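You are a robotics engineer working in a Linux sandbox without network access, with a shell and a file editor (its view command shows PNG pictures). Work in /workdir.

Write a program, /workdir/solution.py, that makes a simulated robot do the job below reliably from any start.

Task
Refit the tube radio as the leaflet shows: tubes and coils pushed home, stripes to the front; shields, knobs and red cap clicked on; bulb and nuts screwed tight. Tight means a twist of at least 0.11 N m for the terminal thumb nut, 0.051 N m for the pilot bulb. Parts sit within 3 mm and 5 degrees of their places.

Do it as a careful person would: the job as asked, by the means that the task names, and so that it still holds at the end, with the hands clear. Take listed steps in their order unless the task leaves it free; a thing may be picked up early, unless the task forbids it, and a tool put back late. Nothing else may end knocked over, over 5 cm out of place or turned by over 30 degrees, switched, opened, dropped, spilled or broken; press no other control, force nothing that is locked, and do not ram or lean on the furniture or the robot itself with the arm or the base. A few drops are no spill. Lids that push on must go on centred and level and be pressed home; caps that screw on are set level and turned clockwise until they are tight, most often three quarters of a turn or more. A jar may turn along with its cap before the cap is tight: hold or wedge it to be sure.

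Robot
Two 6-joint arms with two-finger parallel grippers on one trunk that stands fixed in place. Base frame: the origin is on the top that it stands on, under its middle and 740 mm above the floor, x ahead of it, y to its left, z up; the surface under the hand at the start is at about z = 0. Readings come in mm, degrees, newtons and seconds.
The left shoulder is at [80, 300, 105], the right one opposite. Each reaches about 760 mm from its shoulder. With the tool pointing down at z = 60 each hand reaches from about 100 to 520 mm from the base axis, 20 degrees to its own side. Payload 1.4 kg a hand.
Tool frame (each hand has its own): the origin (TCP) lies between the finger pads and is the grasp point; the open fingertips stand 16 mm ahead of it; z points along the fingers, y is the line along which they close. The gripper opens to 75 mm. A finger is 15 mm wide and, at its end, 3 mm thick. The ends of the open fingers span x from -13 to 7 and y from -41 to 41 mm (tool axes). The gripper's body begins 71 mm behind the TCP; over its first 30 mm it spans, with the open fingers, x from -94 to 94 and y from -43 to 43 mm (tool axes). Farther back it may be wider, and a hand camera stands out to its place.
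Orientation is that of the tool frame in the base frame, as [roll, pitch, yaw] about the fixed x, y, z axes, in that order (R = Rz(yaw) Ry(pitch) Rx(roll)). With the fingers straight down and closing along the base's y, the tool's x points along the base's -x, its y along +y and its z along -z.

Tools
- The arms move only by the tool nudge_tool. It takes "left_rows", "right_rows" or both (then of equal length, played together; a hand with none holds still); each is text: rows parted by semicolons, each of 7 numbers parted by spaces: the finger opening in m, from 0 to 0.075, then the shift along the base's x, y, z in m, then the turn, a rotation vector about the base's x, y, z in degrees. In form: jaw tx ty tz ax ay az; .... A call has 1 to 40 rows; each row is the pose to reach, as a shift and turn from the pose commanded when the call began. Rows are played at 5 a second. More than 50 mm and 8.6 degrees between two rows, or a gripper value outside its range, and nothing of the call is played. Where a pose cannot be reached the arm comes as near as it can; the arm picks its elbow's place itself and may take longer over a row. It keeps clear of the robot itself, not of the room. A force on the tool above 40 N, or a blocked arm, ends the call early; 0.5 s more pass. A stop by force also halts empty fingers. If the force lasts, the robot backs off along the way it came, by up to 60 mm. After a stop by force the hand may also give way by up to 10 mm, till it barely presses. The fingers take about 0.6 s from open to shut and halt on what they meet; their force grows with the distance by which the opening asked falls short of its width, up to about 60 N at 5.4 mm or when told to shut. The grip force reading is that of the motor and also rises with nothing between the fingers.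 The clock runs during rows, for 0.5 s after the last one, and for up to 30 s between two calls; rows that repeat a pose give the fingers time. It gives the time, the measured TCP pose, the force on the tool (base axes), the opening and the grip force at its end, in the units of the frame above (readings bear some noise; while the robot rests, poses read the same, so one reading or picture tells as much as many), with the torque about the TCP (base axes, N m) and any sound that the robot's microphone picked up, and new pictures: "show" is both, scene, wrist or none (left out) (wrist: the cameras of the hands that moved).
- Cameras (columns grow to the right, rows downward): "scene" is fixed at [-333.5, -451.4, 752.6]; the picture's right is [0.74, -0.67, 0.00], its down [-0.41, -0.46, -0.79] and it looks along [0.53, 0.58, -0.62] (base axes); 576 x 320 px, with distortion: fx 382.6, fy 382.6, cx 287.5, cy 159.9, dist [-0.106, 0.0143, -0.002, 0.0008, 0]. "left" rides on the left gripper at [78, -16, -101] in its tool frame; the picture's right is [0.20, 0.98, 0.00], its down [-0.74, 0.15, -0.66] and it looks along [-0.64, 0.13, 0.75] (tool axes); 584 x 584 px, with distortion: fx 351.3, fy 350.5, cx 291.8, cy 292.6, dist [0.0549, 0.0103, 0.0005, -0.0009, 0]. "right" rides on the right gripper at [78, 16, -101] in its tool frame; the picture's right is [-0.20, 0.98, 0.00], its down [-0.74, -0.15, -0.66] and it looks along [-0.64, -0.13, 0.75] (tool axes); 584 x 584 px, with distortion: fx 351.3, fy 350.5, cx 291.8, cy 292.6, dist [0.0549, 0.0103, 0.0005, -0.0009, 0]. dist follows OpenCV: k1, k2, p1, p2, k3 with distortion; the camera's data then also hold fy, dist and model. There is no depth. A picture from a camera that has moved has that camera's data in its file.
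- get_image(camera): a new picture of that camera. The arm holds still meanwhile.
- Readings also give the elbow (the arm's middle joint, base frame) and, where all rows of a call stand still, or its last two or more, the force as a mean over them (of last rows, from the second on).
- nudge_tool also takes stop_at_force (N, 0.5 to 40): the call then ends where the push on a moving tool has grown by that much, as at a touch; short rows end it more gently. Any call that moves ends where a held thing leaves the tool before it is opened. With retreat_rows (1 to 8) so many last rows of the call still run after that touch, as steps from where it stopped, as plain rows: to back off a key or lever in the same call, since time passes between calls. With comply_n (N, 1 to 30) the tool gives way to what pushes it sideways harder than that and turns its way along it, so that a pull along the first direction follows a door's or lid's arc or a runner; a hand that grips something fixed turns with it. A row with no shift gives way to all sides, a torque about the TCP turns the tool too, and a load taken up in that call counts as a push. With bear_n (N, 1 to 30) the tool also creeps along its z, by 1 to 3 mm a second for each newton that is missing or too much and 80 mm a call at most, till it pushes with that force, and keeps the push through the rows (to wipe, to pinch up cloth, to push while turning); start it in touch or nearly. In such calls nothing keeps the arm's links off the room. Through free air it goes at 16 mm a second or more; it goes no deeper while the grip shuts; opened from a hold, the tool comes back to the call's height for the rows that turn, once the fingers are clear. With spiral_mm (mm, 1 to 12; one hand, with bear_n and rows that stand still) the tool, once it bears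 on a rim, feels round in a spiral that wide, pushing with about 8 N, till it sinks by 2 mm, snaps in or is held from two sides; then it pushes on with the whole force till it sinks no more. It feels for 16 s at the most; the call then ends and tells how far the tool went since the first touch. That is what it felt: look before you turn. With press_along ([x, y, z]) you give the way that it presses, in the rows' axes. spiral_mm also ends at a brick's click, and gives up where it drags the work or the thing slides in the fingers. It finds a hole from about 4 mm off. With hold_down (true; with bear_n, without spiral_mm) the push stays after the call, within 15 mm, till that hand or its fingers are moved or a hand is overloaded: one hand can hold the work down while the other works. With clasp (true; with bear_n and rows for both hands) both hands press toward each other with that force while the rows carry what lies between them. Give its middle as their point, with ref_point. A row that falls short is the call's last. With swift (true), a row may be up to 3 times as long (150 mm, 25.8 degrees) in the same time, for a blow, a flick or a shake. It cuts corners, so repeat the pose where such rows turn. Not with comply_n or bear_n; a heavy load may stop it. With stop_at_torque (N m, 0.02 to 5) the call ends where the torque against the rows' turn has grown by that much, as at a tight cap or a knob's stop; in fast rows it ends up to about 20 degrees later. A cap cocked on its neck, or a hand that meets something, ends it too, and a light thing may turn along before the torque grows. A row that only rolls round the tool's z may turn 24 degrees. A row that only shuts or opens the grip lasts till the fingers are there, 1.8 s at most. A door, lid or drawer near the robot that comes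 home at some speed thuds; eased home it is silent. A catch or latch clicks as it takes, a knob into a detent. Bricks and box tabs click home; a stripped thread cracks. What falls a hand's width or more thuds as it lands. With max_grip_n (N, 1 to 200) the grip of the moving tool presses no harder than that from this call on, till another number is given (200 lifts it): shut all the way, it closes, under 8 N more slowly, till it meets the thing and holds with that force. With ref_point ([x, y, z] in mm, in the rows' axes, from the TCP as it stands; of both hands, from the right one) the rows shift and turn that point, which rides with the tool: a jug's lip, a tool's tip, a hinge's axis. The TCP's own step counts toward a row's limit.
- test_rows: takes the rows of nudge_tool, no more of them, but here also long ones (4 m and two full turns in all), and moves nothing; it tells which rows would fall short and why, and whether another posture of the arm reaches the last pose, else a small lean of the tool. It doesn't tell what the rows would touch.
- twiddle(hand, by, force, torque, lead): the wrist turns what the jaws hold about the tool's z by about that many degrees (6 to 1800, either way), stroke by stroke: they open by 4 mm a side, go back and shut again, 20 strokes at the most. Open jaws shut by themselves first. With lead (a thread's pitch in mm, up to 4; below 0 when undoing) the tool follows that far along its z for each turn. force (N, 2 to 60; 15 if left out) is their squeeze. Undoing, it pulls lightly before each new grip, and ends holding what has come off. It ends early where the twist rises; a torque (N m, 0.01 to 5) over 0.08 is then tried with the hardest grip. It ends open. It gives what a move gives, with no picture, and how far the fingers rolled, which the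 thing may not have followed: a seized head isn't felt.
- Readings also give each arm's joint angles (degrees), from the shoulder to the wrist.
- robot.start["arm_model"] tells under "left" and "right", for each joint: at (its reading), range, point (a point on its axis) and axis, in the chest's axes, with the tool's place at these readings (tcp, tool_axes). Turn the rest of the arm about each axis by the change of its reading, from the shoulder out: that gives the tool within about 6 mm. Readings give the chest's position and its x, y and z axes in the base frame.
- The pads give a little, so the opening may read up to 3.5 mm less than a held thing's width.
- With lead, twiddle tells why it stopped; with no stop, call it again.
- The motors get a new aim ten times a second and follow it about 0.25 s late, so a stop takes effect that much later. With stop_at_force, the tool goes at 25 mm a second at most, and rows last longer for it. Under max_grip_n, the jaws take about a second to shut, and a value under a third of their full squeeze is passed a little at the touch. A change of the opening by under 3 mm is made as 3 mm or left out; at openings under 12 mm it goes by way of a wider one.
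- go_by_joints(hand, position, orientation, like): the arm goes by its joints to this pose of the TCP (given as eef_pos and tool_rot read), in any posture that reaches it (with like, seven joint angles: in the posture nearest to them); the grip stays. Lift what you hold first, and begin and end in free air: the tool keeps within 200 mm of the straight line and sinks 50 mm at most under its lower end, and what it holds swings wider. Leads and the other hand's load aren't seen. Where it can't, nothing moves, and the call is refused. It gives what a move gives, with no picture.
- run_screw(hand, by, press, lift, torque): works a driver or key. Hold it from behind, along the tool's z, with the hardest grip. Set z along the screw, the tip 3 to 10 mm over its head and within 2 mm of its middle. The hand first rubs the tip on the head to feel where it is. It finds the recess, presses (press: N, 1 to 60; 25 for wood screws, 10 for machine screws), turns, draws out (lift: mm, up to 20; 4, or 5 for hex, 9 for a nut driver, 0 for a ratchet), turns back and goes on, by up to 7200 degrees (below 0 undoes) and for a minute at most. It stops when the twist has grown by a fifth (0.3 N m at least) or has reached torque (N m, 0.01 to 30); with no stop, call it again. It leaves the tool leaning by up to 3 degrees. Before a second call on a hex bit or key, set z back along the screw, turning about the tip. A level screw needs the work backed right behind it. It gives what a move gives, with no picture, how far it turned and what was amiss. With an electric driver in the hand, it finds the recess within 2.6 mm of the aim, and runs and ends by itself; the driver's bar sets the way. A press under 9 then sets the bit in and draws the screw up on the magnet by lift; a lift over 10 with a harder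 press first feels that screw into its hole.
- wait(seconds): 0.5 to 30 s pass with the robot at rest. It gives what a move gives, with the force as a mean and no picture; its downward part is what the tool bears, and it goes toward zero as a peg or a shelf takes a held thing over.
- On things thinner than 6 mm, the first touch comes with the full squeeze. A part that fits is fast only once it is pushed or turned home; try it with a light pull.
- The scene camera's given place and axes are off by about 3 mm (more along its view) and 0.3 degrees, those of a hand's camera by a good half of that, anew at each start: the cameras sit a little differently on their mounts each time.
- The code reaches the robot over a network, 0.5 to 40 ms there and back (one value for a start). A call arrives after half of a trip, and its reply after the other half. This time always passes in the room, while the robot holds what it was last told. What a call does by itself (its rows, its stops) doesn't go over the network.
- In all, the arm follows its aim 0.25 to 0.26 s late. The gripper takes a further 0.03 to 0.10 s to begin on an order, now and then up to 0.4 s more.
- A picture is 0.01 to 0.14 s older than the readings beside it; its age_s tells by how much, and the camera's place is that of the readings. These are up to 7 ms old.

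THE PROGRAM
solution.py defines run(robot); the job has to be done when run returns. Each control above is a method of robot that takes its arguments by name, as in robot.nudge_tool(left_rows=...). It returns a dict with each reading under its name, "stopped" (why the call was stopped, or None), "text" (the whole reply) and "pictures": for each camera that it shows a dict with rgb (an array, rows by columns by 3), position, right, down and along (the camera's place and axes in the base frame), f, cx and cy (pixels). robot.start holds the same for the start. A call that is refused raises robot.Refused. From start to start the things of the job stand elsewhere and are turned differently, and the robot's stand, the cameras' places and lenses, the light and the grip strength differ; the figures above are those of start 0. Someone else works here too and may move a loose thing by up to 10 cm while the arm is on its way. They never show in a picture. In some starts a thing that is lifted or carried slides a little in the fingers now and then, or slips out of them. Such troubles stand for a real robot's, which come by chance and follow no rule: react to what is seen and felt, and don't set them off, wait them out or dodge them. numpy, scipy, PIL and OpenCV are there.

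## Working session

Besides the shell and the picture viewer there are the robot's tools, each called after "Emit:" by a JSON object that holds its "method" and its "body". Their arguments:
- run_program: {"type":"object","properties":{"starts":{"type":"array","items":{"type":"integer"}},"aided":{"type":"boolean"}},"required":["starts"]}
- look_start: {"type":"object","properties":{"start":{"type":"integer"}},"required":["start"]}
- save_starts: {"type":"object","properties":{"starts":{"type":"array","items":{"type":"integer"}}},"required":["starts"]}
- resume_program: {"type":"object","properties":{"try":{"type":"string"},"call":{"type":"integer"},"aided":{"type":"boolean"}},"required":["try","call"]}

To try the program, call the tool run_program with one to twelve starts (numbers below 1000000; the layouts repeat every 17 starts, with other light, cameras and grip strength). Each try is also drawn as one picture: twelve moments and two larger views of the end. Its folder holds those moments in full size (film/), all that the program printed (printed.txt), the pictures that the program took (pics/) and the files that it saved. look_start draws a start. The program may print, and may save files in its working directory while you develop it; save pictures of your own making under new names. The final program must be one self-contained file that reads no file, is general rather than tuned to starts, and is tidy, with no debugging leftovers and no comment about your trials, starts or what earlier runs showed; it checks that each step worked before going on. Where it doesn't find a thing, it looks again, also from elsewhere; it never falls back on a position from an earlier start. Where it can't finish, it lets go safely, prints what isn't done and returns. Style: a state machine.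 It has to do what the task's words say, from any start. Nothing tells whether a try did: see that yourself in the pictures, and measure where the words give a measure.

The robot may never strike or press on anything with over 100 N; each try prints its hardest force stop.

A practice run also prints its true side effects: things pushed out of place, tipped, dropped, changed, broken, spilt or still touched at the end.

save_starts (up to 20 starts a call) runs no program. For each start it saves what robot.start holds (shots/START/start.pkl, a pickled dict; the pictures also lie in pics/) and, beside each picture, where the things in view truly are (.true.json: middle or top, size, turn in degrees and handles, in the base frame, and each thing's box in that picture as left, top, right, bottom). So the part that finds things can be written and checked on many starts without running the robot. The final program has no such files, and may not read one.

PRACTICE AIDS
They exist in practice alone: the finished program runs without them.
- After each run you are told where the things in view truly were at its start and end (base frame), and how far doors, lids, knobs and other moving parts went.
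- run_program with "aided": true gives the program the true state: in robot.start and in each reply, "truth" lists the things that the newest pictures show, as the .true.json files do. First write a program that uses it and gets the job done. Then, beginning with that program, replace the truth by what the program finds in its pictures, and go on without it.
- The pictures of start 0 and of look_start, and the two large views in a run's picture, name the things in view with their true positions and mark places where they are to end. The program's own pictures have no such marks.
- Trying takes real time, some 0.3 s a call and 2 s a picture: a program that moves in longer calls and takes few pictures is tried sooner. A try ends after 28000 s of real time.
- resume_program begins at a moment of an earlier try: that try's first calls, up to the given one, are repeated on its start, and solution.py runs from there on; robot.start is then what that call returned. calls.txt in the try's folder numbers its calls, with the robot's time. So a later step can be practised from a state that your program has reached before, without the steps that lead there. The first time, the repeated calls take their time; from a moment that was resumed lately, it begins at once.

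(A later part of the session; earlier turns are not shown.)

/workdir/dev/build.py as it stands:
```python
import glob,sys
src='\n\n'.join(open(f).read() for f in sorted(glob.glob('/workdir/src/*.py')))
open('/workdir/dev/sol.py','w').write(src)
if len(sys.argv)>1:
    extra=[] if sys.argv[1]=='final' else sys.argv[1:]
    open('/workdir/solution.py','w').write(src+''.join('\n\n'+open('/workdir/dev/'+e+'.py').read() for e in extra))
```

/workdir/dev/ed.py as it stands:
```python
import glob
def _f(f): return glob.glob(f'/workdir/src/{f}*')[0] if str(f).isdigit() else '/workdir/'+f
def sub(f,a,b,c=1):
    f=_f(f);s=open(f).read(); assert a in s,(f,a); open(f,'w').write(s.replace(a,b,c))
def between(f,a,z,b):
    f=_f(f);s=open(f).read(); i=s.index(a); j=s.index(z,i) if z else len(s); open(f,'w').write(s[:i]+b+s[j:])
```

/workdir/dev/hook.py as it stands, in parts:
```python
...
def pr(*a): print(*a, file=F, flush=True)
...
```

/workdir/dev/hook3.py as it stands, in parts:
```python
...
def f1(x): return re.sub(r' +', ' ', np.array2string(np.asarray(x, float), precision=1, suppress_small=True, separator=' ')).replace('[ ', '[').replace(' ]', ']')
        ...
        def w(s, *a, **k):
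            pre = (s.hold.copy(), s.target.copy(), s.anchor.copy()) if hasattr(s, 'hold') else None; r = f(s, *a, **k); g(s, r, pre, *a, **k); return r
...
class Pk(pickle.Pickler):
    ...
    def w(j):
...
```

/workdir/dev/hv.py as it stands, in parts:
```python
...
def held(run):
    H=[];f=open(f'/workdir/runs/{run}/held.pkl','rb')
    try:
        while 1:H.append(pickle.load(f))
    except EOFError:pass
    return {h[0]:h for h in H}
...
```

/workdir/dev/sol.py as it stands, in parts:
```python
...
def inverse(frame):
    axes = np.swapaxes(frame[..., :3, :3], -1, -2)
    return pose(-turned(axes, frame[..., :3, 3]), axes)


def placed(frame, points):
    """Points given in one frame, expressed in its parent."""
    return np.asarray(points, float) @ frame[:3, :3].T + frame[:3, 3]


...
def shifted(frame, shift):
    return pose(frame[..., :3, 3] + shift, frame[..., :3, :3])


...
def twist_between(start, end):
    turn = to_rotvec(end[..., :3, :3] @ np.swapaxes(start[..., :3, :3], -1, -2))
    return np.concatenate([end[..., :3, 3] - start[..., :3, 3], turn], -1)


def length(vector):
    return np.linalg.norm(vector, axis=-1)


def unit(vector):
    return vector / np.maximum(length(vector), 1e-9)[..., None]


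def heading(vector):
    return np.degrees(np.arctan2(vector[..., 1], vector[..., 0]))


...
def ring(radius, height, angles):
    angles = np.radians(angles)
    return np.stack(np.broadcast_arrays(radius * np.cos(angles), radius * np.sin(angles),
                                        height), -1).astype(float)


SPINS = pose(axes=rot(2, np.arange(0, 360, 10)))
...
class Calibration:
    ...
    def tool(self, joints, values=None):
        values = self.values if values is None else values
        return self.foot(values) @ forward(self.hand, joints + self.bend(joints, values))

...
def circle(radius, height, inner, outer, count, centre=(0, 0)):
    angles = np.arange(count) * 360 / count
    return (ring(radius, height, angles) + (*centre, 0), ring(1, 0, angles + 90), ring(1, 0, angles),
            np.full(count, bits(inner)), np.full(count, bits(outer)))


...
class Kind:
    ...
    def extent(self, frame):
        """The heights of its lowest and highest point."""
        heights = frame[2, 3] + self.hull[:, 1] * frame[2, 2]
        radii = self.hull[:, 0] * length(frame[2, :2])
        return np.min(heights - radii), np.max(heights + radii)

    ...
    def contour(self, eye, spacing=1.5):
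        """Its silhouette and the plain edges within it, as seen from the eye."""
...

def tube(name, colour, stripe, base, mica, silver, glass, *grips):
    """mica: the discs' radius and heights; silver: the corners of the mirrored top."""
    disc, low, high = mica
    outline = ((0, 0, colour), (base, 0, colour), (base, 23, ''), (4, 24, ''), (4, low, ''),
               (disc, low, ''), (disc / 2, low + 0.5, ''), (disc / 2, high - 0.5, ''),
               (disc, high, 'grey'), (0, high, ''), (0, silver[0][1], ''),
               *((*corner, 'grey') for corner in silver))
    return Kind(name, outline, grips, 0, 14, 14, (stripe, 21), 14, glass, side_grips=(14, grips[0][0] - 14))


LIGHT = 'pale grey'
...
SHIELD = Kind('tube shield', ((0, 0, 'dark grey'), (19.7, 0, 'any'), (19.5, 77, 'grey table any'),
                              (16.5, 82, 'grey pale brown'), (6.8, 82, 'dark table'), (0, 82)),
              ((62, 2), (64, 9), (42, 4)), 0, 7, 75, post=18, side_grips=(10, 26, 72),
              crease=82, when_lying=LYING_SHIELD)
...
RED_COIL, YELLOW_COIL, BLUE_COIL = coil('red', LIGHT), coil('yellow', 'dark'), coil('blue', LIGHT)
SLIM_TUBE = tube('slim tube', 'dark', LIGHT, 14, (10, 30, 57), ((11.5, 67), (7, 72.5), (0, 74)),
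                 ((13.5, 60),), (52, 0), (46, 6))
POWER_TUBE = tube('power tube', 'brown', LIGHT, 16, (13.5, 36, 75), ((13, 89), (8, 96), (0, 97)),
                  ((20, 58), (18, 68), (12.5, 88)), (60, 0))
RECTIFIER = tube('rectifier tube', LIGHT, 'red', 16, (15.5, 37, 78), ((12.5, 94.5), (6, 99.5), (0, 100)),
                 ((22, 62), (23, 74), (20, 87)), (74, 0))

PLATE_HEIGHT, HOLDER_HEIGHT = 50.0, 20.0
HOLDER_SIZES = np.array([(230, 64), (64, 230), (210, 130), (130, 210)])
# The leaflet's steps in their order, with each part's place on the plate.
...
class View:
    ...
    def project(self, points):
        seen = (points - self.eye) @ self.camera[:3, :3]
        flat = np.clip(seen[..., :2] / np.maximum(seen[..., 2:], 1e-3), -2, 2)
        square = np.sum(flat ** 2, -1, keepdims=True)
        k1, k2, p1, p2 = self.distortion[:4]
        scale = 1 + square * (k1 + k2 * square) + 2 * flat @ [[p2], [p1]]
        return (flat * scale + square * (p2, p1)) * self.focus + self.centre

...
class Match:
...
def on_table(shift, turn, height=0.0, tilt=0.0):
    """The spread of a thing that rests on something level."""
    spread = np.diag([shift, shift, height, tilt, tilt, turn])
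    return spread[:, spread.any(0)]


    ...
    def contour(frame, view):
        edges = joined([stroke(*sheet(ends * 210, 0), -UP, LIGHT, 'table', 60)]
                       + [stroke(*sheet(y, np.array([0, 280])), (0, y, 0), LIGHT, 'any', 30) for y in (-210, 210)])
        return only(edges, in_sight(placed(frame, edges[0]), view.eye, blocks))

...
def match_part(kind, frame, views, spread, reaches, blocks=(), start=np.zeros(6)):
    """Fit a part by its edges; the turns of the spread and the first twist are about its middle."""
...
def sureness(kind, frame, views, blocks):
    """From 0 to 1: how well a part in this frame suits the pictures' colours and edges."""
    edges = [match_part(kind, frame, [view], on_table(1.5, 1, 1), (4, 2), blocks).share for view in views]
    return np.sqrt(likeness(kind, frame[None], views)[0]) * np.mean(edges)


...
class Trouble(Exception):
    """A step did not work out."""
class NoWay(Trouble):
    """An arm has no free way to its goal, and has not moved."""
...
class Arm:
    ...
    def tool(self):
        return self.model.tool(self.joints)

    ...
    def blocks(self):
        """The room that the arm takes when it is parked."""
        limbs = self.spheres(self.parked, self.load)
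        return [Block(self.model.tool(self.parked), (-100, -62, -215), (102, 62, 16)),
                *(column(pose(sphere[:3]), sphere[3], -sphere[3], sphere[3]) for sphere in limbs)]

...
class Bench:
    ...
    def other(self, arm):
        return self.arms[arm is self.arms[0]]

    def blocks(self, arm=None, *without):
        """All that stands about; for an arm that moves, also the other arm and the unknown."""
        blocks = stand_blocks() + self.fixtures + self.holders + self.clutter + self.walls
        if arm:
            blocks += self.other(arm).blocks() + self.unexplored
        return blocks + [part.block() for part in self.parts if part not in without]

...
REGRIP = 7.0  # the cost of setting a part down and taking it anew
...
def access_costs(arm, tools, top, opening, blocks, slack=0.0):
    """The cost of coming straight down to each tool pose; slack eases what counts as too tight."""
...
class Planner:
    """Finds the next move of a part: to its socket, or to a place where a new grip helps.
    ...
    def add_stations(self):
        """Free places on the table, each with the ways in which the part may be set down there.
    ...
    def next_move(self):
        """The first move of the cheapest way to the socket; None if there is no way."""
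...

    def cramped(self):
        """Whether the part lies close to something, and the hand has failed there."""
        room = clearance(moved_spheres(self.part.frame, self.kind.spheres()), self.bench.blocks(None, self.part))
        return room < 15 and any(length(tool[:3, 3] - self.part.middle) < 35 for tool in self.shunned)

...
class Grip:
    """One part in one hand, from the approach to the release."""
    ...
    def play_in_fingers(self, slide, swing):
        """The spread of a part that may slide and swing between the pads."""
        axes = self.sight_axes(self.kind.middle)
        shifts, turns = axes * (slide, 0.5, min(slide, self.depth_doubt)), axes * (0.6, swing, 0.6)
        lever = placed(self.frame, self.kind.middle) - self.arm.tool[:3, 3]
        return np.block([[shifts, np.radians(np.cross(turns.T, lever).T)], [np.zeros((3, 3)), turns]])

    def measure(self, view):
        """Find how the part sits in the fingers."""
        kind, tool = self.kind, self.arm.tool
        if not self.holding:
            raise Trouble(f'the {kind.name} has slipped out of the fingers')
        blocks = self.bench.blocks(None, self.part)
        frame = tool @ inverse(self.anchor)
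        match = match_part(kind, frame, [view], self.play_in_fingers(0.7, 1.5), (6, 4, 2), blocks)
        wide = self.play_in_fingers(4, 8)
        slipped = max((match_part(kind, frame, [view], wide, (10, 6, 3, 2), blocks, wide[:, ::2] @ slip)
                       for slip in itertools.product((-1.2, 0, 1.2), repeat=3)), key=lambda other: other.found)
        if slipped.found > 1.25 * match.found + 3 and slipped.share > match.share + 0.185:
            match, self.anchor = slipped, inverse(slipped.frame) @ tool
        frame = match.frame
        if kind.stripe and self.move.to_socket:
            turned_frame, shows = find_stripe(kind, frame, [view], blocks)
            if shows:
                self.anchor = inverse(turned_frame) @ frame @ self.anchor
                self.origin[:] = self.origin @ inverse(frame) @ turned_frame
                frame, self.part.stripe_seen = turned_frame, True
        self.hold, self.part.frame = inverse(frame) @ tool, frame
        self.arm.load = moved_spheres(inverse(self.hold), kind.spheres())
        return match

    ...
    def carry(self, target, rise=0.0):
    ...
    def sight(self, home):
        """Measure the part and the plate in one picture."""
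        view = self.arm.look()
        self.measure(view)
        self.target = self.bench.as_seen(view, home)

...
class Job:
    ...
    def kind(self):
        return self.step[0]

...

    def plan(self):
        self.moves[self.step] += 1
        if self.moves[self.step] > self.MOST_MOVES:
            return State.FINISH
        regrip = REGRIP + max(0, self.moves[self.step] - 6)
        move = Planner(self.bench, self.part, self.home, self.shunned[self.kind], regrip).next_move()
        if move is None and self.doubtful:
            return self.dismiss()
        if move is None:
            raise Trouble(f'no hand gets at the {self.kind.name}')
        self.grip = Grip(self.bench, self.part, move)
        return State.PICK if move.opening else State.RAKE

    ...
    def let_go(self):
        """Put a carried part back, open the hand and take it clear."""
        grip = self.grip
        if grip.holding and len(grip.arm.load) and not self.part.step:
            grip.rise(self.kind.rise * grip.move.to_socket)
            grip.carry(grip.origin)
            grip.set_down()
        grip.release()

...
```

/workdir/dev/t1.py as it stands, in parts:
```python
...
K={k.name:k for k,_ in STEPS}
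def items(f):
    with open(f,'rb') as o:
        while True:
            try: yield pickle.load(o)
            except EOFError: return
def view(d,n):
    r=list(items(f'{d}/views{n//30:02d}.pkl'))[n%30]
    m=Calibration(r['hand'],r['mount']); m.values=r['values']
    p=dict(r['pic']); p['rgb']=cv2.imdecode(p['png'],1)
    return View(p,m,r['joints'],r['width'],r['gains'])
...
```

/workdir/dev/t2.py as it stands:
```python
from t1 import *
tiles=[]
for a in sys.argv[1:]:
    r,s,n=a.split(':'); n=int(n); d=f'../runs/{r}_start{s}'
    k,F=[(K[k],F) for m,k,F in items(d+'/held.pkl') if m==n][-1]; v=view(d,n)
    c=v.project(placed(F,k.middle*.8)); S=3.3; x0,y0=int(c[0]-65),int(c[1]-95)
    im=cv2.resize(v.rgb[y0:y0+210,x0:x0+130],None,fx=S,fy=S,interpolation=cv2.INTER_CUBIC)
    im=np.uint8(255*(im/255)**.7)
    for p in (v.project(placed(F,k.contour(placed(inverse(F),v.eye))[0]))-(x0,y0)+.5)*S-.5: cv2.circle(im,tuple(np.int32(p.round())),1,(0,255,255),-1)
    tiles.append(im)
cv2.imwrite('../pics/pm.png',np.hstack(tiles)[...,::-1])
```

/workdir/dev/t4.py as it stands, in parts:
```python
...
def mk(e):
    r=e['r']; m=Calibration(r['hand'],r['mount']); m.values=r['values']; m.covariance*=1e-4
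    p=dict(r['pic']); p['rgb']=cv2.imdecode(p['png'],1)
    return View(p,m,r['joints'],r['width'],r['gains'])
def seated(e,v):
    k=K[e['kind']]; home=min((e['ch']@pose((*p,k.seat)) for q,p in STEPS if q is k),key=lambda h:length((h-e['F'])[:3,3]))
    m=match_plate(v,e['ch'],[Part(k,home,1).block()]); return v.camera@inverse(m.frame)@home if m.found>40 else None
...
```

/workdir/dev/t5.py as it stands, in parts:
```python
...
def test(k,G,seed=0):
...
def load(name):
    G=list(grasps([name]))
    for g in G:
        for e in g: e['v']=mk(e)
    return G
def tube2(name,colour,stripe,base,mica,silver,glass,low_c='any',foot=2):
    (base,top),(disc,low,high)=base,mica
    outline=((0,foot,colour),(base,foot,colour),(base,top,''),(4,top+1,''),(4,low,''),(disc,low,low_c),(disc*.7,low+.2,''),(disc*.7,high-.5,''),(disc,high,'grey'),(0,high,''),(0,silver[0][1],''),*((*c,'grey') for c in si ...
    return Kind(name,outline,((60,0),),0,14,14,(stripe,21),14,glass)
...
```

```bash
cd /workdir/dev; cat > t6.py <<'EOF'
from t5 import *
if sys.argv[1]=='a':
    k=POWER_TUBE; G=load(k.name)
    for foot,a in ((1.2,((16,21.8),(13.6,38,75.3),((13,89),(8,96),(0,97)))),(0,((16,21.3),(13.6,37.6,75.1),((13,89),(8,96),(0,97))))):
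        print(foot); test(tube2(k.name,'brown',LIGHT,*a,k.glass,'any',foot),G)
    k=RECTIFIER; G=load(k.name)
    for foot,a in ((0,((16,21.7),(15.5,39.3,78),((14,95.6),(6,99.5),(0,100)))),(0,((16,22.2),(15.5,39.7,78),((12.5,94.5),(6,99.5),(0,100))))):
        print(foot); test(tube2(k.name,LIGHT,'red',*a,k.glass,'any',foot),G)
    k=SLIM_TUBE; G=load(k.name)
    for foot,a in ((0,((14,21.5),(9.2,28.7,56.7),((11.5,67),(7,72.5),(0,74)))),(0,((14,23),(9.6,29.3,57),((11.5,67),(7,72.5),(0,74))))):
        print(foot); test(tube2(k.name,'dark',LIGHT,*a,k.glass,'any',foot),G)
else:
    for k in (RED_COIL,YELLOW_COIL,BLUE_COIL,SHIELD): test(k,load(k.name))
    tiles=[]
    for k in (RED_COIL,YELLOW_COIL,BLUE_COIL):
      h,r=np.mgrid[62:-4:-.2,10:24:.2]; acc=np.zeros(h.shape); n=0
      for e in D:
        if e['ev']=='gauge' and e['kind']==k.name:
            v=mk(e); F=seated(e,v)
            if F is None: continue
            eye=placed(inverse(F),v.eye); n+=1
            g=cv2.GaussianBlur(v.rgb.astype(np.float32),(0,0),.6)
            for a in heading(eye)+np.arange(-100,101,10):
                p=v.project(placed(F,ring(r,h,a))); t=unit(v.project(placed(F,ring(r,h,a+1)))-p)[...,::-1]*(1,-1)
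                s=length(cv2.remap(g,np.float32(p+.7*t),None,1)-cv2.remap(g,np.float32(p-.7*t),None,1)); acc+=s/(s+20)
      acc/=21*n
      pk=np.argwhere((acc==ndimage.maximum_filter(acc,9))&(acc>.25)); print(k.name,[(round(r[i,j].item(),1),round(h[i,j].item(),1),round(acc[i,j].item(),2)) for i,j in pk if r[i,j]>12 and not 20<h[i,j]<42])
EOF
export OMP_NUM_THREADS=1 OPENBLAS_NUM_THREADS=1; free -g | head -2; python t6.py b > t6b.txt & python t6.py a; wait; cat t6b.txt
```

```text
               total        used        free      shared  buff/cache   available
Mem:               3           0           3           0           0           3
1.2
  power  last=0 n=30 tip 0.39±0.58 z -0.25±0.46 swing -0.32±0.28 >1.5: 0 share 0.70 slips 1
  power  last=1 n=29 tip 0.62±0.57 z -0.24±0.46 swing -0.49±0.26 >1.5: 0 share 0.66 slips 1
0
  power  last=0 n=30 tip 1.20±0.59 z -0.07±0.49 swing -0.85±0.22 >1.5: 0 share 0.71 slips 1
  power  last=1 n=29 tip 1.22±0.58 z -0.07±0.48 swing -0.84±0.20 >1.5: 0 share 0.67 slips 1
0
  rectif last=0 n=10 tip 1.21±0.34 z -0.56±0.44 swing -1.11±0.19 >1.5: 0 share 0.80 slips 0
  rectif last=1 n=10 tip 1.20±0.27 z -0.57±0.45 swing -1.10±0.14 >1.5: 0 share 0.78 slips 0
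0
  rectif last=0 n=10 tip 1.08±0.47 z -0.57±0.41 swing -1.13±0.45 >1.5: 2 share 0.75 slips 1
  rectif last=1 n=10 tip 0.85±0.51 z -0.57±0.39 swing -0.92±0.46 >1.5: 0 share 0.73 slips 0
0
  slim t last=0 n=28 tip 0.81±0.69 z 0.09±0.53 swing -0.65±0.40 >1.5: 0 share 0.80 slips 0
  slim t last=1 n=27 tip 0.61±0.69 z 0.16±0.47 swing -0.44±0.42 >1.5: 0 share 0.76 slips 0
0
  slim t last=0 n=28 tip 0.69±0.96 z -0.01±0.43 swing -0.50±0.82 >1.5: 4 share 0.68 slips 0
  slim t last=1 n=27 tip 0.30±0.81 z -0.02±0.38 swing -0.25±0.67 >1.5: 1 share 0.66 slips 0
  red co last=0 n=14 tip 0.58±0.90 z -0.32±0.49 swing -0.26±0.77 >1.5: 1 share 0.64 slips 1
  red co last=1 n=14 tip 0.39±0.94 z -0.33±0.47 swing -0.13±0.83 >1.5: 1 share 0.62 slips 1
  yellow last=0 n=16 tip 0.25±0.94 z -0.13±0.36 swing -0.23±0.96 >1.5: 2 share 0.61 slips 0
  yellow last=1 n=16 tip 0.37±1.01 z -0.18±0.36 swing -0.38±1.03 >1.5: 2 share 0.59 slips 0
  blue c last=0 n=13 tip 0.23±0.91 z -0.24±0.32 swing -0.21±1.02 >1.5: 2 share 0.69 slips 0
  blue c last=1 n=13 tip 0.29±0.97 z -0.24±0.31 swing -0.26±1.07 >1.5: 2 share 0.67 slips 0
  tube s last=0 n=14 tip 0.26±0.52 z -0.04±0.58 swing -0.27±0.23 >1.5: 0 share 0.83 slips 0
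  tube s last=1 n=13 tip 0.14±0.45 z -0.09±0.58 swing -0.25±0.21 >1.5: 0 share 0.80 slips 0
red coil [(17.0, 59.0, 0.26), (13.0, 56.0, 0.53), (17.8, 56.0, 0.51), (18.0, 51.2, 0.42), (17.4, 47.0, 0.49), (16.8, 45.6, 0.49), (16.8, 43.0, 0.48), (16.4, 15.4, 0.3), (16.4, 10.4, 0.28), (16.4, 8.4, 0.28), (19.4, 5.8, 0.33), (16.2, 1.4, 0.47), (21.4, 0.0, 0.65)]
yellow coil [(16.0, 60.2, 0.3), (13.0, 56.2, 0.58), (18.0, 56.2, 0.56), (22.2, 54.8, 0.29), (18.0, 51.2, 0.53), (16.6, 47.6, 0.51), (17.2, 46.0, 0.51), (22.0, 43.8, 0.28), (16.6, 42.8, 0.53), (21.8, 42.4, 0.28), (16.8, 19.2, 0.54), (13.8, 18.4, 0.45), (12.8, 16.6, 0.44), (17.0, 10.8, 0.31), (18.8, 7.0, 0.4), (16.2, 1.4, 0.59), (21.0, -0.2, 0.73)]
blue coil [(16.4, 61.0, 0.29), (13.0, 56.2, 0.56), (17.8, 56.2, 0.53), (21.6, 51.8, 0.33), (17.8, 50.0, 0.54), (16.6, 43.2, 0.52), (16.4, 18.2, 0.63), (16.4, 10.6, 0.31), (19.2, 8.2, 0.34), (16.2, 1.8, 0.5), (21.4, 0.0, 0.61)]
```

```bash
cd /workdir/dev; cat > t7.py <<'EOF'
from t5 import *
def refits(old,new):
    o=[]
    for e in [e for e in D if e['ev']=='refit' and e['kind']==old.name and e['tilt']==0][::2]:
        v=mk(e); tm=placed(e['F'],old.middle)+e['T']; r=[]
        for k in (old,new):
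            F=shifted(e['F'],e['T']*(1,1,0)); m=match_part(k,F,[v],on_table(2,0,.5),(6,3,2))
            ray=unit((F[:3,3]-v.eye)*(1,1,0)); r+=[(m.frame-F)[:3,3]@ray,sureness(k,m.frame,[v],[])]
        o.append(r)
    o=np.array(o); print('  refit old/new',' '.join(f'{a:.2f}±{b:.2f}' for a,b in zip(o.mean(0),o.std(0))))
def coil2(colour,stripe,foot,fl,w):
    wound=colour+' copper'
    outline=((0,foot[1],colour),(*foot,colour),(16,w[0],wound),(w[2],w[0]+2,wound),(w[2],w[1],colour),(16,fl,''),(18,fl,colour),(18,56,colour),(13,56,colour),(13,52,colour),(0,52))
    return Kind(colour+' coil',outline,((48,0),),0,14,14,(stripe,13),14)
if sys.argv[1]=='a':
    for k,c,foot,a in ((POWER_TUBE,('brown',LIGHT),2,((16,21.8),(13.6,38,75.3),((13,89),(8,96),(0,97)))),(RECTIFIER,(LIGHT,'red'),2,((16,22),(15.5,39.3,78),((14,95.6),(6,99.5),(0,100)))),(SLIM_TUBE,('dark',LIGHT),.8,((14,21.5),(9.2,28.7,56.7),((11.5,67),(7,72.5),(0,74))))):
        n=tube2(k.name,*c,*a,k.glass,'any',foot); test(n,load(k.name)); refits(k,n)
else:
    for k,c in ((RED_COIL,('red',LIGHT)),(YELLOW_COIL,('yellow','dark')),(BLUE_COIL,('blue',LIGHT))):
        G=load(k.name)
        for a in (((16,1.3),51.2,(16.5,46,16.6)),((15.8,.7),52,(16.5,46,16.6))): print(a); test(coil2(*c,*a),G)
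EOF
export OMP_NUM_THREADS=1 OPENBLAS_NUM_THREADS=1; python t7.py b > t6b.txt & python t7.py a; wait; grep -v last=0 t6b.txt
```

```text
  power  last=0 n=30 tip -0.36±0.68 z -0.26±0.47 swing 0.29±0.42 >1.5: 0 share 0.68 slips 1
  power  last=1 n=29 tip 0.64±0.84 z -0.22±0.46 swing -0.51±0.58 >1.5: 0 share 0.64 slips 1
  refit old/new -0.27±0.71 0.56±0.06 -0.62±0.57 0.64±0.06
  rectif last=0 n=10 tip 0.18±0.56 z -0.56±0.45 swing -0.42±0.35 >1.5: 0 share 0.76 slips 0
  rectif last=1 n=10 tip 0.38±0.43 z -0.57±0.46 swing -0.56±0.26 >1.5: 0 share 0.75 slips 0
  refit old/new -0.37±0.86 0.56±0.13 -1.09±0.55 0.63±0.17
  slim t last=0 n=28 tip -0.11±0.61 z 0.08±0.55 swing 0.18±0.32 >1.5: 0 share 0.81 slips 0
  slim t last=1 n=27 tip -0.09±0.60 z 0.14±0.48 swing 0.20±0.34 >1.5: 0 share 0.76 slips 0
  refit old/new 0.32±0.69 0.58±0.06 -0.22±0.66 0.63±0.05
((16, 1.3), 51.2, (16.5, 46, 16.6))
  red co last=1 n=14 tip 0.09±0.84 z -0.58±0.51 swing -0.16±0.91 >1.5: 2 share 0.64 slips 0
((15.8, 0.7), 52, (16.5, 46, 16.6))
  red co last=1 n=14 tip 0.23±0.75 z -0.44±0.52 swing -0.18±0.75 >1.5: 1 share 0.62 slips 0
((16, 1.3), 51.2, (16.5, 46, 16.6))
  yellow last=1 n=16 tip -0.25±0.65 z -0.17±0.40 swing 0.26±0.54 >1.5: 0 share 0.63 slips 1
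((15.8, 0.7), 52, (16.5, 46, 16.6))
  yellow last=1 n=16 tip -0.03±0.91 z -0.18±0.41 swing 0.06±0.92 >1.5: 1 share 0.60 slips 1
((16, 1.3), 51.2, (16.5, 46, 16.6))
  blue c last=1 n=13 tip 0.51±1.41 z -0.39±0.32 swing -0.72±1.50 >1.5: 5 share 0.68 slips 0
((15.8, 0.7), 52, (16.5, 46, 16.6))
  blue c last=1 n=13 tip 0.10±1.04 z -0.26±0.31 swing -0.11±1.13 >1.5: 2 share 0.67 slips 0
```

```bash
cd /workdir/dev; export OMP_NUM_THREADS=1; for a in 052_start215:191 049_start207:160 051_start210:155; do grep -B18 "meas ${a#*:} " ../runs/${a%:*}/log.txt | grep -E "meas|MOVE|close|touched" | cut -c1-110; echo; done; python t2.py 052:215:189 052:215:190 049:207:159
```

```text
  close [1. -0. 2. 0.2 0.1 0.9] 34.0 trim [0. 0. 0.]
  meas 188 [-0.6 -0.1 -0.2 -0.3 -0.3 -0.7] 0.68/132 T[0.3 1.2 0.6] y-87/-85 t1/0 
  meas 189 [-0.9 -0.1 0.7 0.1 -2.2 -0.4] 0.62/120 T[-0.4 0.1 1.5] y-92/-90 t0/2 
  meas 190 [-0.3 -0.1 0.2 0.3 -0.6 -0.5] 0.61/118 T[-0.5 0.1 1.7] y-91/-89 t2/1 
  touched [-0.8 0.3 1.5]
  meas 191 [-0.1 0.1 0.2 0.3 -0.5 0.8] 0.61/115 T[-0.1 -0.5 0.6] y-92/-91 t3/1 

  close [-0.2 -0. 0.6 0.2 0.1 1.] 33.9 trim [-1.9 -2.3 -2.3]
  meas 157 [-1.8 -0.1 0.5 0. -2.7 -1.3] 0.62/120 T[-0.8 0.5 1.2] y-93/-92 t1/2 
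  meas 158 [0. -0.1 0. 0.2 0.1 0.1] 0.57/109 T[-0.8 -0.4 1.7] y-91/-90 t3/1 
  meas 159 [-0.2 -0. 0.1 -0.2 -0.3 0.1] 0.57/108 T[-0.7 0.2 1.8] y-91/-90 t3/0 
  touched [-0.9 -0. 1.5]
  meas 160 [0.1 0. 0.2 0.3 -0.3 0.4] 0.60/113 T[0.4 0.4 0.2] y-91/-90 t3/0 

  close [1.5 0. 0.2 1.7 0.2 7.7] 33.9 trim [0.5 1.1 -2.5]
  meas 152 [-2. -0.8 0.4 -0.9 -2.6 -8.2] 0.59/112 T[-1. 1.1 1.3] y-90/-89 t1/2 
  meas 153 [0. -0. -0. 0.1 -0.1 0.2] 0.55/103 T[-0.7 -0.9 1.6] y-91/-90 t3/0 
  meas 154 [-0.1 0. 0.1 -0.1 -0.2 -0.] 0.51/95 T[-0.4 0. 1.5] y-91/-90 t3/0 
  touched [-0.7 -0. 1.3]
  meas 155 [-0.3 0. 0.1 0.3 -0.6 0.2] 0.62/115 T[-0.2 0. 1.] y-91/-90 t3/0 
```

View /workdir/pics/pm.png

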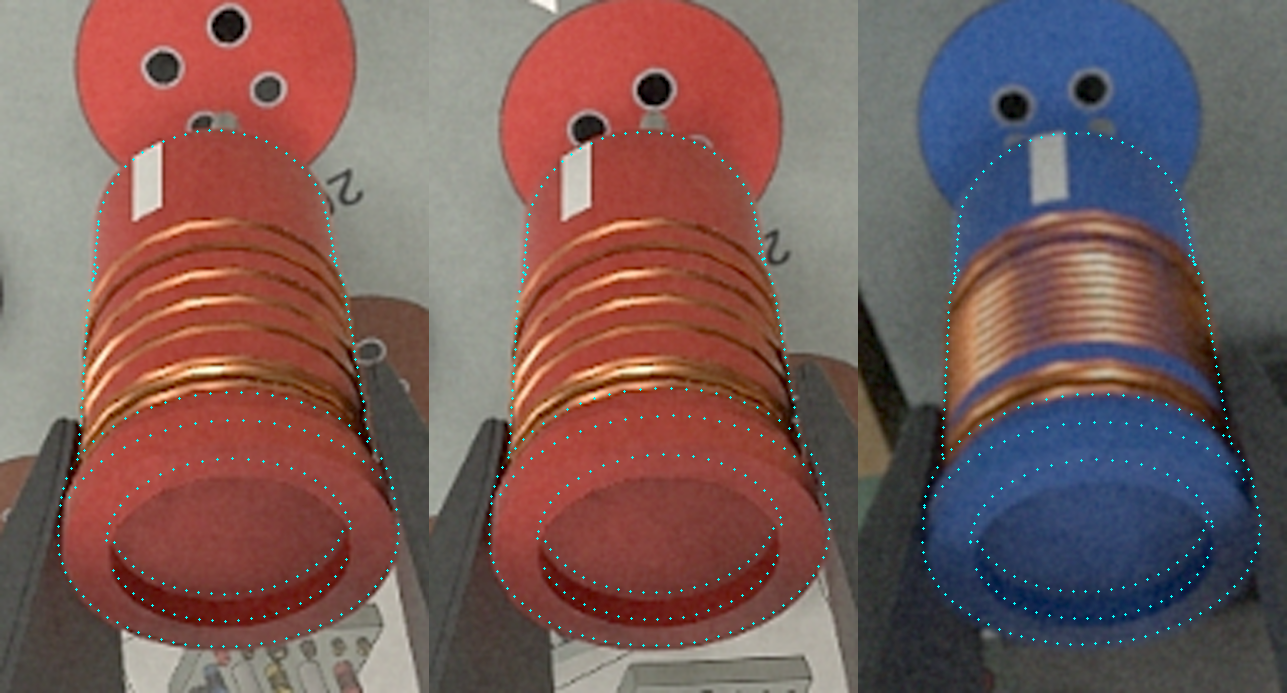

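```bash
cd /workdir/dev; export OMP_NUM_THREADS=1 OPENBLAS_NUM_THREADS=1; sed -i 's/for a in (((16,1.3),51.2,(16.5,46,16.6)),((15.8,.7),52,(16.5,46,16.6))): print(a); test(coil2(\*c,\*a),G)/n=coil2(*c,*eval(sys.argv[2])); test(n,G); refits(k,n)/' t7.py; python t7.py b "((16,1.3),50,(16.5,46,16.6))" > t6b.txt & python t7.py b "((15.6,0),50,(15,45,16.4))" | grep -v last=0; wait; echo; grep -v last=0 t6b.txt
```

```text
  red co last=1 n=14 tip 0.68±1.28 z -0.44±0.45 swing -0.48±1.39 >1.5: 4 share 0.64 slips 2
  refit old/new 0.26±0.66 0.64±0.09 0.28±0.65 0.64±0.09
  yellow last=1 n=16 tip 0.35±1.02 z -0.16±0.43 swing -0.31±1.08 >1.5: 2 share 0.62 slips 0
  refit old/new 0.19±0.70 0.57±0.14 0.32±0.79 0.56±0.14
  blue c last=1 n=13 tip 0.73±1.26 z -0.34±0.43 swing -0.83±1.12 >1.5: 6 share 0.68 slips 0
  refit old/new -0.07±0.53 0.71±0.02 -0.03±0.52 0.72±0.03

  red co last=1 n=14 tip -0.11±1.08 z -0.51±0.36 swing -0.02±1.09 >1.5: 1 share 0.61 slips 0
  refit old/new 0.26±0.66 0.64±0.09 -0.03±0.66 0.56±0.09
  yellow last=1 n=16 tip -0.15±0.90 z -0.22±0.46 swing 0.09±0.98 >1.5: 3 share 0.61 slips 0
  refit old/new 0.19±0.70 0.57±0.14 0.14±0.87 0.53±0.13
  blue c last=1 n=13 tip 0.55±1.07 z -0.41±0.41 swing -0.74±0.88 >1.5: 4 share 0.69 slips 0
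  refit old/new -0.07±0.53 0.71±0.02 -0.08±0.53 0.68±0.03
```

```bash
cd /workdir/dev; export OMP_NUM_THREADS=1; cat > t8.py <<'EOF'
from t1 import *
tiles=[]
for a in sys.argv[1:]:
    r,s,n=a.split(':'); n=int(n); d=f'../runs/{r}_start{s}'
    k,F=[(K[k],F) for m,k,F in items(d+'/held.pkl') if m==n][-1]; v=view(d,n)
    y=v.model.tool(v.joints)[:3,1]; mid=placed(F,k.middle); st=np.r_[np.radians(np.cross(y*3.5,mid-F[:3,3])),y*3.5]
    m=match_part(k,F,[v],np.diag([2,2,2,4,4,4.]),(4,3,2,2),(),st); print(twist_between(F,m.frame),m.found); F=m.frame
    c=v.project(placed(F,(0,0,52))); S=3.3; x0,y0=int(c[0]-65),int(c[1]-65)
    im=cv2.resize(v.rgb[y0:y0+120,x0:x0+130],None,fx=S,fy=S,interpolation=cv2.INTER_CUBIC)
    im=np.uint8(255*(im/255)**.7)
    for p in (v.project(placed(F,k.contour(placed(inverse(F),v.eye))[0]))-(x0,y0)+.5)*S-.5: cv2.circle(im,tuple(np.int32(p.round())),1,(0,255,255),-1)
    tiles.append(im)
cv2.imwrite('../pics/pm.png',np.hstack(tiles)[...,::-1])
EOF
python t8.py 052:215:191 049:207:160 051:219:196
```

```text
[-0.8  0.6 -0.2  2.2  2.9 -0. ] 145.29662321085334
[-1.2  0.1 -0.1  0.4  3.7 -0. ] 122.03656333789013
[-1.  -0.4 -0.2 -1.6  3.  -0. ] 96.66857553856372
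```

View /workdir/pics/pm.png

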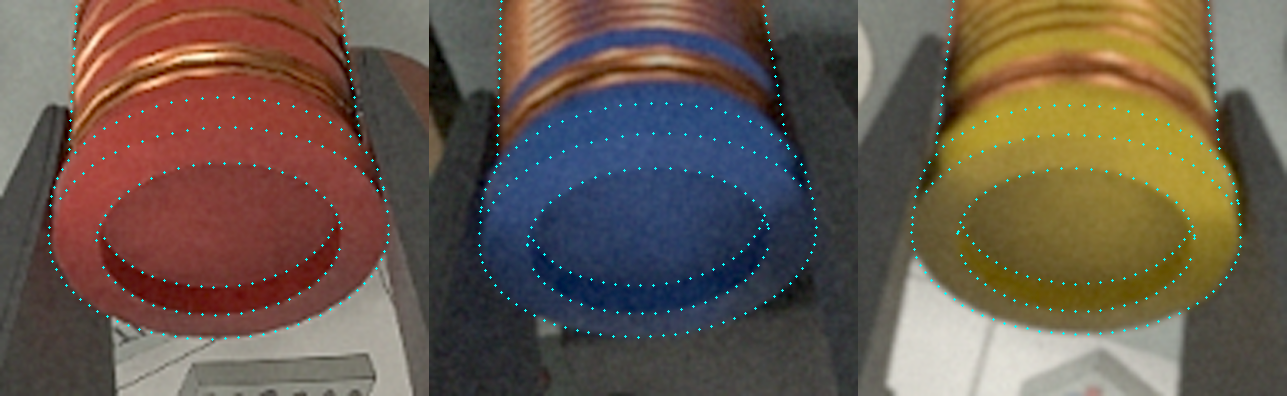

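```bash
cd /workdir/dev; export OMP_NUM_THREADS=1 OPENBLAS_NUM_THREADS=1; cat > e55.py <<'EOF'
from ed import *
between(30,'def tube(','''    return Kind(name, outline, grips''','''def tube(name, colour, stripe, base, mica, silver, glass, *grips):
    """base and mica discs: radius, lower and upper height; silver: the corners of the mirrored top."""
    (radius, foot, top), (disc, low, high) = base, mica
    outline = ((0, foot, colour), (radius, foot, colour), (radius, top, ''), (4, top + 1, ''), (4, low, ''),
               (disc, low, 'any'), (0.7 * disc, low + 0.2, ''), (0.7 * disc, high - 0.5, ''),
               (disc, high, 'grey'), (0, high, ''), (0, silver[0][1], ''),
               *((*corner, 'grey') for corner in silver))
''')
between(30,"SLIM_TUBE = tube(",'''
PLATE_HEIGHT''','''SLIM_TUBE = tube('slim tube', 'dark', LIGHT, (14, 0.8, 21.5), (9.2, 28.7, 56.7), ((11.5, 67), (7, 72.5), (0, 74)),
                 ((13.5, 60),), (52, 0), (46, 6))
POWER_TUBE = tube('power tube', 'brown', LIGHT, (16, 1.3, 21.8), (13.6, 38, 75.3), ((13, 89), (8, 96), (0, 97)),
                  ((20, 58), (18, 68), (12.5, 88)), (60, 0))
RECTIFIER = tube('rectifier tube', LIGHT, 'red', (16, 1.7, 22), (15.5, 39.3, 78), ((14, 95.6), (6, 99.5), (0, 100)),
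                 ((22, 62), (23, 74), (20, 87)), (74, 0))
''')
sub(80,'''        match = match_part(kind, frame, [view], self.play_in_fingers(0.7, 1.5), (6, 4, 2), blocks)
        wide = self.play_in_fingers(4, 8)
''','''        narrow, wide = self.play_in_fingers(0.7, 1.5), self.play_in_fingers(4, 8)
        match = max((match_part(kind, frame, [view], narrow, reaches, blocks) for reaches in ((3, 2, 2), (6, 4, 2))),
                    key=lambda other: other.found)
''')
EOF
python e55.py; python build.py; diff src_053/30_things.py ../src/30_things.py | grep -c '^>' ; awk 'length>120' sol.py; cat > t9.py <<'EOF'
from t5 import *
for n in sys.argv[1:]: test(eval(n),load(eval(n).name))
EOF
python t9.py RED_COIL YELLOW_COIL BLUE_COIL SHIELD > t6b.txt & python t9.py POWER_TUBE RECTIFIER SLIM_TUBE; wait; cat t6b.txt
```

```text
7
  power  last=0 n=30 tip 0.31±0.58 z -0.25±0.46 swing -0.25±0.29 >1.5: 0 share 0.70 slips 1
  power  last=1 n=29 tip 0.50±0.62 z -0.23±0.44 swing -0.38±0.42 >1.5: 0 share 0.66 slips 1
  rectif last=0 n=10 tip 0.07±0.63 z -0.51±0.40 swing -0.33±0.48 >1.5: 0 share 0.78 slips 0
  rectif last=1 n=10 tip 0.25±0.59 z -0.53±0.38 swing -0.46±0.48 >1.5: 0 share 0.76 slips 0
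  slim t last=0 n=28 tip -0.11±0.62 z 0.08±0.55 swing 0.19±0.33 >1.5: 0 share 0.81 slips 0
  slim t last=1 n=27 tip -0.09±0.59 z 0.14±0.48 swing 0.20±0.33 >1.5: 0 share 0.76 slips 0
  red co last=0 n=14 tip 0.45±0.77 z -0.22±0.43 swing -0.27±0.78 >1.5: 1 share 0.63 slips 0
  red co last=1 n=14 tip 0.04±0.62 z -0.18±0.46 swing 0.12±0.63 >1.5: 0 share 0.62 slips 0
  yellow last=0 n=16 tip 0.21±0.91 z -0.12±0.37 swing -0.18±0.91 >1.5: 2 share 0.61 slips 0
  yellow last=1 n=16 tip 0.08±0.62 z -0.17±0.33 swing -0.09±0.60 >1.5: 0 share 0.59 slips 0
  blue c last=0 n=13 tip -0.08±0.48 z -0.17±0.36 swing 0.20±0.24 >1.5: 0 share 0.70 slips 0
  blue c last=1 n=13 tip -0.05±0.50 z -0.16±0.36 swing 0.18±0.23 >1.5: 0 share 0.69 slips 0
  tube s last=0 n=14 tip 0.26±0.52 z -0.04±0.58 swing -0.26±0.23 >1.5: 0 share 0.83 slips 0
  tube s last=1 n=13 tip 0.14±0.45 z -0.09±0.58 swing -0.25±0.21 >1.5: 0 share 0.80 slips 0
```

```bash
cd /workdir; diff -rq dev/src_053 src; cd runs; python - <<'EOF'
import glob,re,collections,numpy as np
S=collections.defaultdict(list)
for f in sorted(glob.glob('04[4-9]*/log.txt')+glob.glob('05[124]*/log.txt')):
    k=tz=h=None
    for l in open(f):
        if m:=re.match(r'MOVE (.+?) \d+ cost',l): k=m[1]
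        elif m:=re.match(r'  meas .*T\[(.*?)\]',l): tz=float(m[1].split()[2])
        elif m:=re.match(r'   push 1 \[(.*?)\]',l): h=float(m[1].split()[2])
        elif l.startswith('  touched') and tz is not None: S[k].append((h,h+tz))
for k,v in S.items():
    v=np.array(v); print(k,len(v),'read',np.percentile(v[:,0],[25,50,75]).round(1),'true',np.percentile(v[:,1],[25,50,75]).round(1))
EOF
cat ../dev/res.py; cat ../dev/res.txt; grep -nE "CHOOSE s2[5-9]|^DONE 1[1-4]" 054_start225/log.txt
```

```text
Files dev/src_053/30_things.py and src/30_things.py differ
Files dev/src_053/80_handling.py and src/80_handling.py differ
pilot bulb 43 read [ 9.4  9.8 10.2] true [ 9.2  9.6 10.1]
small knob 22 read [12.4 12.9 13. ] true [12.3 12.9 13.2]
large knob 6 read [12.  12.1 12.4] true [12.4 12.4 12.6]
thumb nut 10 read [13.1 14.  15.3] true [13.4 14.  14.2]
blue coil 7 read [12.  12.7 12.8] true [13.4 14.1 14.2]
tube shield 11 read [6.  6.3 7. ] true [6.2 6.5 7. ]
power tube 34 read [13.4 13.8 14.2] true [13.4 13.6 14.1]
rectifier tube 2 read [13.8 13.8 13.8] true [13.7 13.8 13.9]
red cap 4 read [11.9 12.2 12.5] true [12.2 12.4 12.5]
yellow coil 14 read [12.2 12.8 13.5] true [12.6 13.5 13.9]
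slim tube 9 read [11.4 14.1 14.3] true [11.6 11.7 13.8]
red coil 4 read [12.1 13.4 14.9] true [13.2 14.  14.2]
def run(robot):
    src, n, first, until = open('/workdir/dev/res.txt').read().split()
    j = load_job(f'/workdir/runs/{src}/st/{n}.pkl', robot); j.troubles.clear(); j.moves.clear()
    f = Job.choose
    Job.choose = lambda s: State.FINISH if len(s.done) >= int(until) else f(s)
    Job.survey = lambda s: State[first]
    j.run()
049_start205 6 CHOOSE 2
456:DONE 11 slim tube 1635 True T[0. 0. 0.] y-90/-90 t0/0
457: CHOOSE s25 1635.2 real 2017 cpu 109
489:DONE 12 slim tube 1690 True T[0. 0. 0.] y-90/-90 t0/0
490: CHOOSE s27 1690.2 real 2086 cpu 112
521:DONE 13 tube shield 1773 True T[0. 0. 0.] y173/-90 t0/0
522: CHOOSE s29 1773.2 real 2186 cpu 118
569:DONE 14 tube shield 1897 True T[0. 0. 0.] y90/-90 t0/0
```

```bash
cd /workdir/dev; cat > e56.py <<'EOF'
from ed import *
sub(30,"((62, 2), (64, 9), (42, 4)), 0, 7, 75,","((62, 2), (64, 9), (42, 4)), 0, 6.5, 75,")
sub(70,'''    def cramped(self):''','''    def refuge(self, arm, hold):
        """The free place on which the part is best set down from this hold."""
        self.add_stations()
        goals = (np.array(self.frames[2:])[:, None] @ SPINS).reshape(-1, 4, 4)
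        tops = np.array([self.kind.extent(goal)[1] for goal in goals])
        return goals[np.argmin(access_costs(arm, goals @ hold, tops, self.kind.opening, self.blocks[arm], 1))]

    def cramped(self):''')
sub(90,'''    def plan(self):
''','''    def planner(self):
        regrip = REGRIP + max(0, self.moves[self.step] - 6)
        return Planner(self.bench, self.part, self.home, self.shunned[self.kind], regrip)

    def plan(self):
''')
sub(90,'''        regrip = REGRIP + max(0, self.moves[self.step] - 6)
        move = Planner(self.bench, self.part, self.home, self.shunned[self.kind], regrip).next_move()
''','''        move = self.planner().next_move()
''')
sub(90,'''        """Put a carried part back, open the hand and take it clear."""''','''        """Put a carried part back, or else on a free place, open the hand and take it clear."""''')
sub(90,'''            grip.carry(grip.origin)
''','''            self.part.frame = grip.origin
            grip.carry(grip.origin if grip.setbacks < 2 else self.planner().refuge(grip.arm, grip.hold))
''')
EOF
python e56.py; cat > fault.py <<'EOF'
_ins, _car, FAULT = Grip.insert, Grip.carry, set()
def ins(g, home):
    if g.kind not in FAULT:
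        FAULT.add(g.kind); g.forced = True; g.sight(home); raise Trouble('forced: does not go in')
    return _ins(g, home)
def car(g, target, rise=0.0):
    if target is g.origin and getattr(g, 'forced', 0): raise NoWay('forced: out of reach')
    pr('  carry', f1(target[:3, 3]), f1(target[:3, 2])); return _car(g, target, rise)
Grip.insert, Grip.carry = ins, car
EOF
echo "054_start225 27 CHOOSE 17" > res.txt; python build.py hook kk hook3 fault res; awk 'length>120' sol.py; awk '$2>1688 && $2<1691' ../runs/054_start225/calls.txt
```

```text
1936 1689.5 s nudge_tool
1937 1689.5 s test_rows
1938 1690.2 s nudge_tool
1939 1690.4 s test_rows
1940 1690.4 s test_rows
```

Emit:
{"method": "resume_program", "body": {"try": "054_start225", "call": 1938, "aided": true}}

```text
start 225: the program ran to its end; ended at 2294 s after 744 calls; force stops 1, the hardest at 40 N; side effects: none; picture: runs/055_start225/film.png
truly, at the start (base frame, mm): terminal thumb nut middle [476.0, 214.0, 7.0], turned -30.0 degrees; pilot bulb middle [227.0, -436.0, 8.0], turned -150.0 degrees; red bulb cap middle [421.0, -600.0, 14.0], turned -2.0 degrees; small knob middle [296.0, -460.0, 10.0], turned 44.0 degrees; large knob middle [476.0, -171.0, 10.0], turned 106.0 degrees; yellow coil middle [377.0, -430.0, 41.0], turned -90.0 degrees; slim tube middle [319.0, 341.0, 50.0], turned -120.0 degrees; slim tube middle [284.0, 281.0, 50.0], turned -120.0 degrees; tube shield middle [481.0, -282.0, 20.0], turned 96.0 degrees; tube shield middle [189.0, -363.0, 20.0], turned 41.0 degrees; power tube middle [397.0, 336.0, 62.0], turned -120.0 degrees; power tube middle [326.0, 215.0, 62.0], turned -120.0 degrees; rectifier tube middle [362.0, 276.0, 63.0], turned -120.0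 degrees; tube holder middle [332.0, 294.0, 10.0], turned -120.0 degrees; coil holder middle [377.0, -395.0, 10.0], turned -90.0 degrees; pen middle [616.0, 545.0, 75.0], turned 29.0 degrees
truly, at the end (base frame, mm): terminal thumb nut middle [257.0, 112.0, 63.0], turned 150.0 degrees; red bulb cap middle [257.0, -188.0, 70.0], turned -150.0 degrees; red coil middle [323.0, 100.0, 71.0], turned -89.0 degrees; yellow coil middle [323.0, -40.0, 71.0], turned -90.0 degrees; tube shield middle [323.0, -110.0, 91.0], turned -171.0 degrees; tube shield middle [323.0, 30.0, 91.0], turned 180.0 degrees; power tube middle [392.0, 90.0, 92.0], turned -90.0 degrees; power tube middle [392.0, 15.0, 92.0], turned -90.0 degrees; rectifier tube middle [391.0, -66.0, 93.0], turned -90.0 degrees; coil holder middle [377.0, -395.0, 10.0], turned -90.0 degrees; tube holder middle [332.0, 294.0, 10.0], turned -120.0 degrees
INSERT: forced: does not go in.
RECOVER: forced: out of reach.
INSERT: forced: does not go in.
RECOVER: forced: out of reach.
INSERT: forced: does not go in.
RECOVER: forced: out of reach.
The radio is refitted.
```

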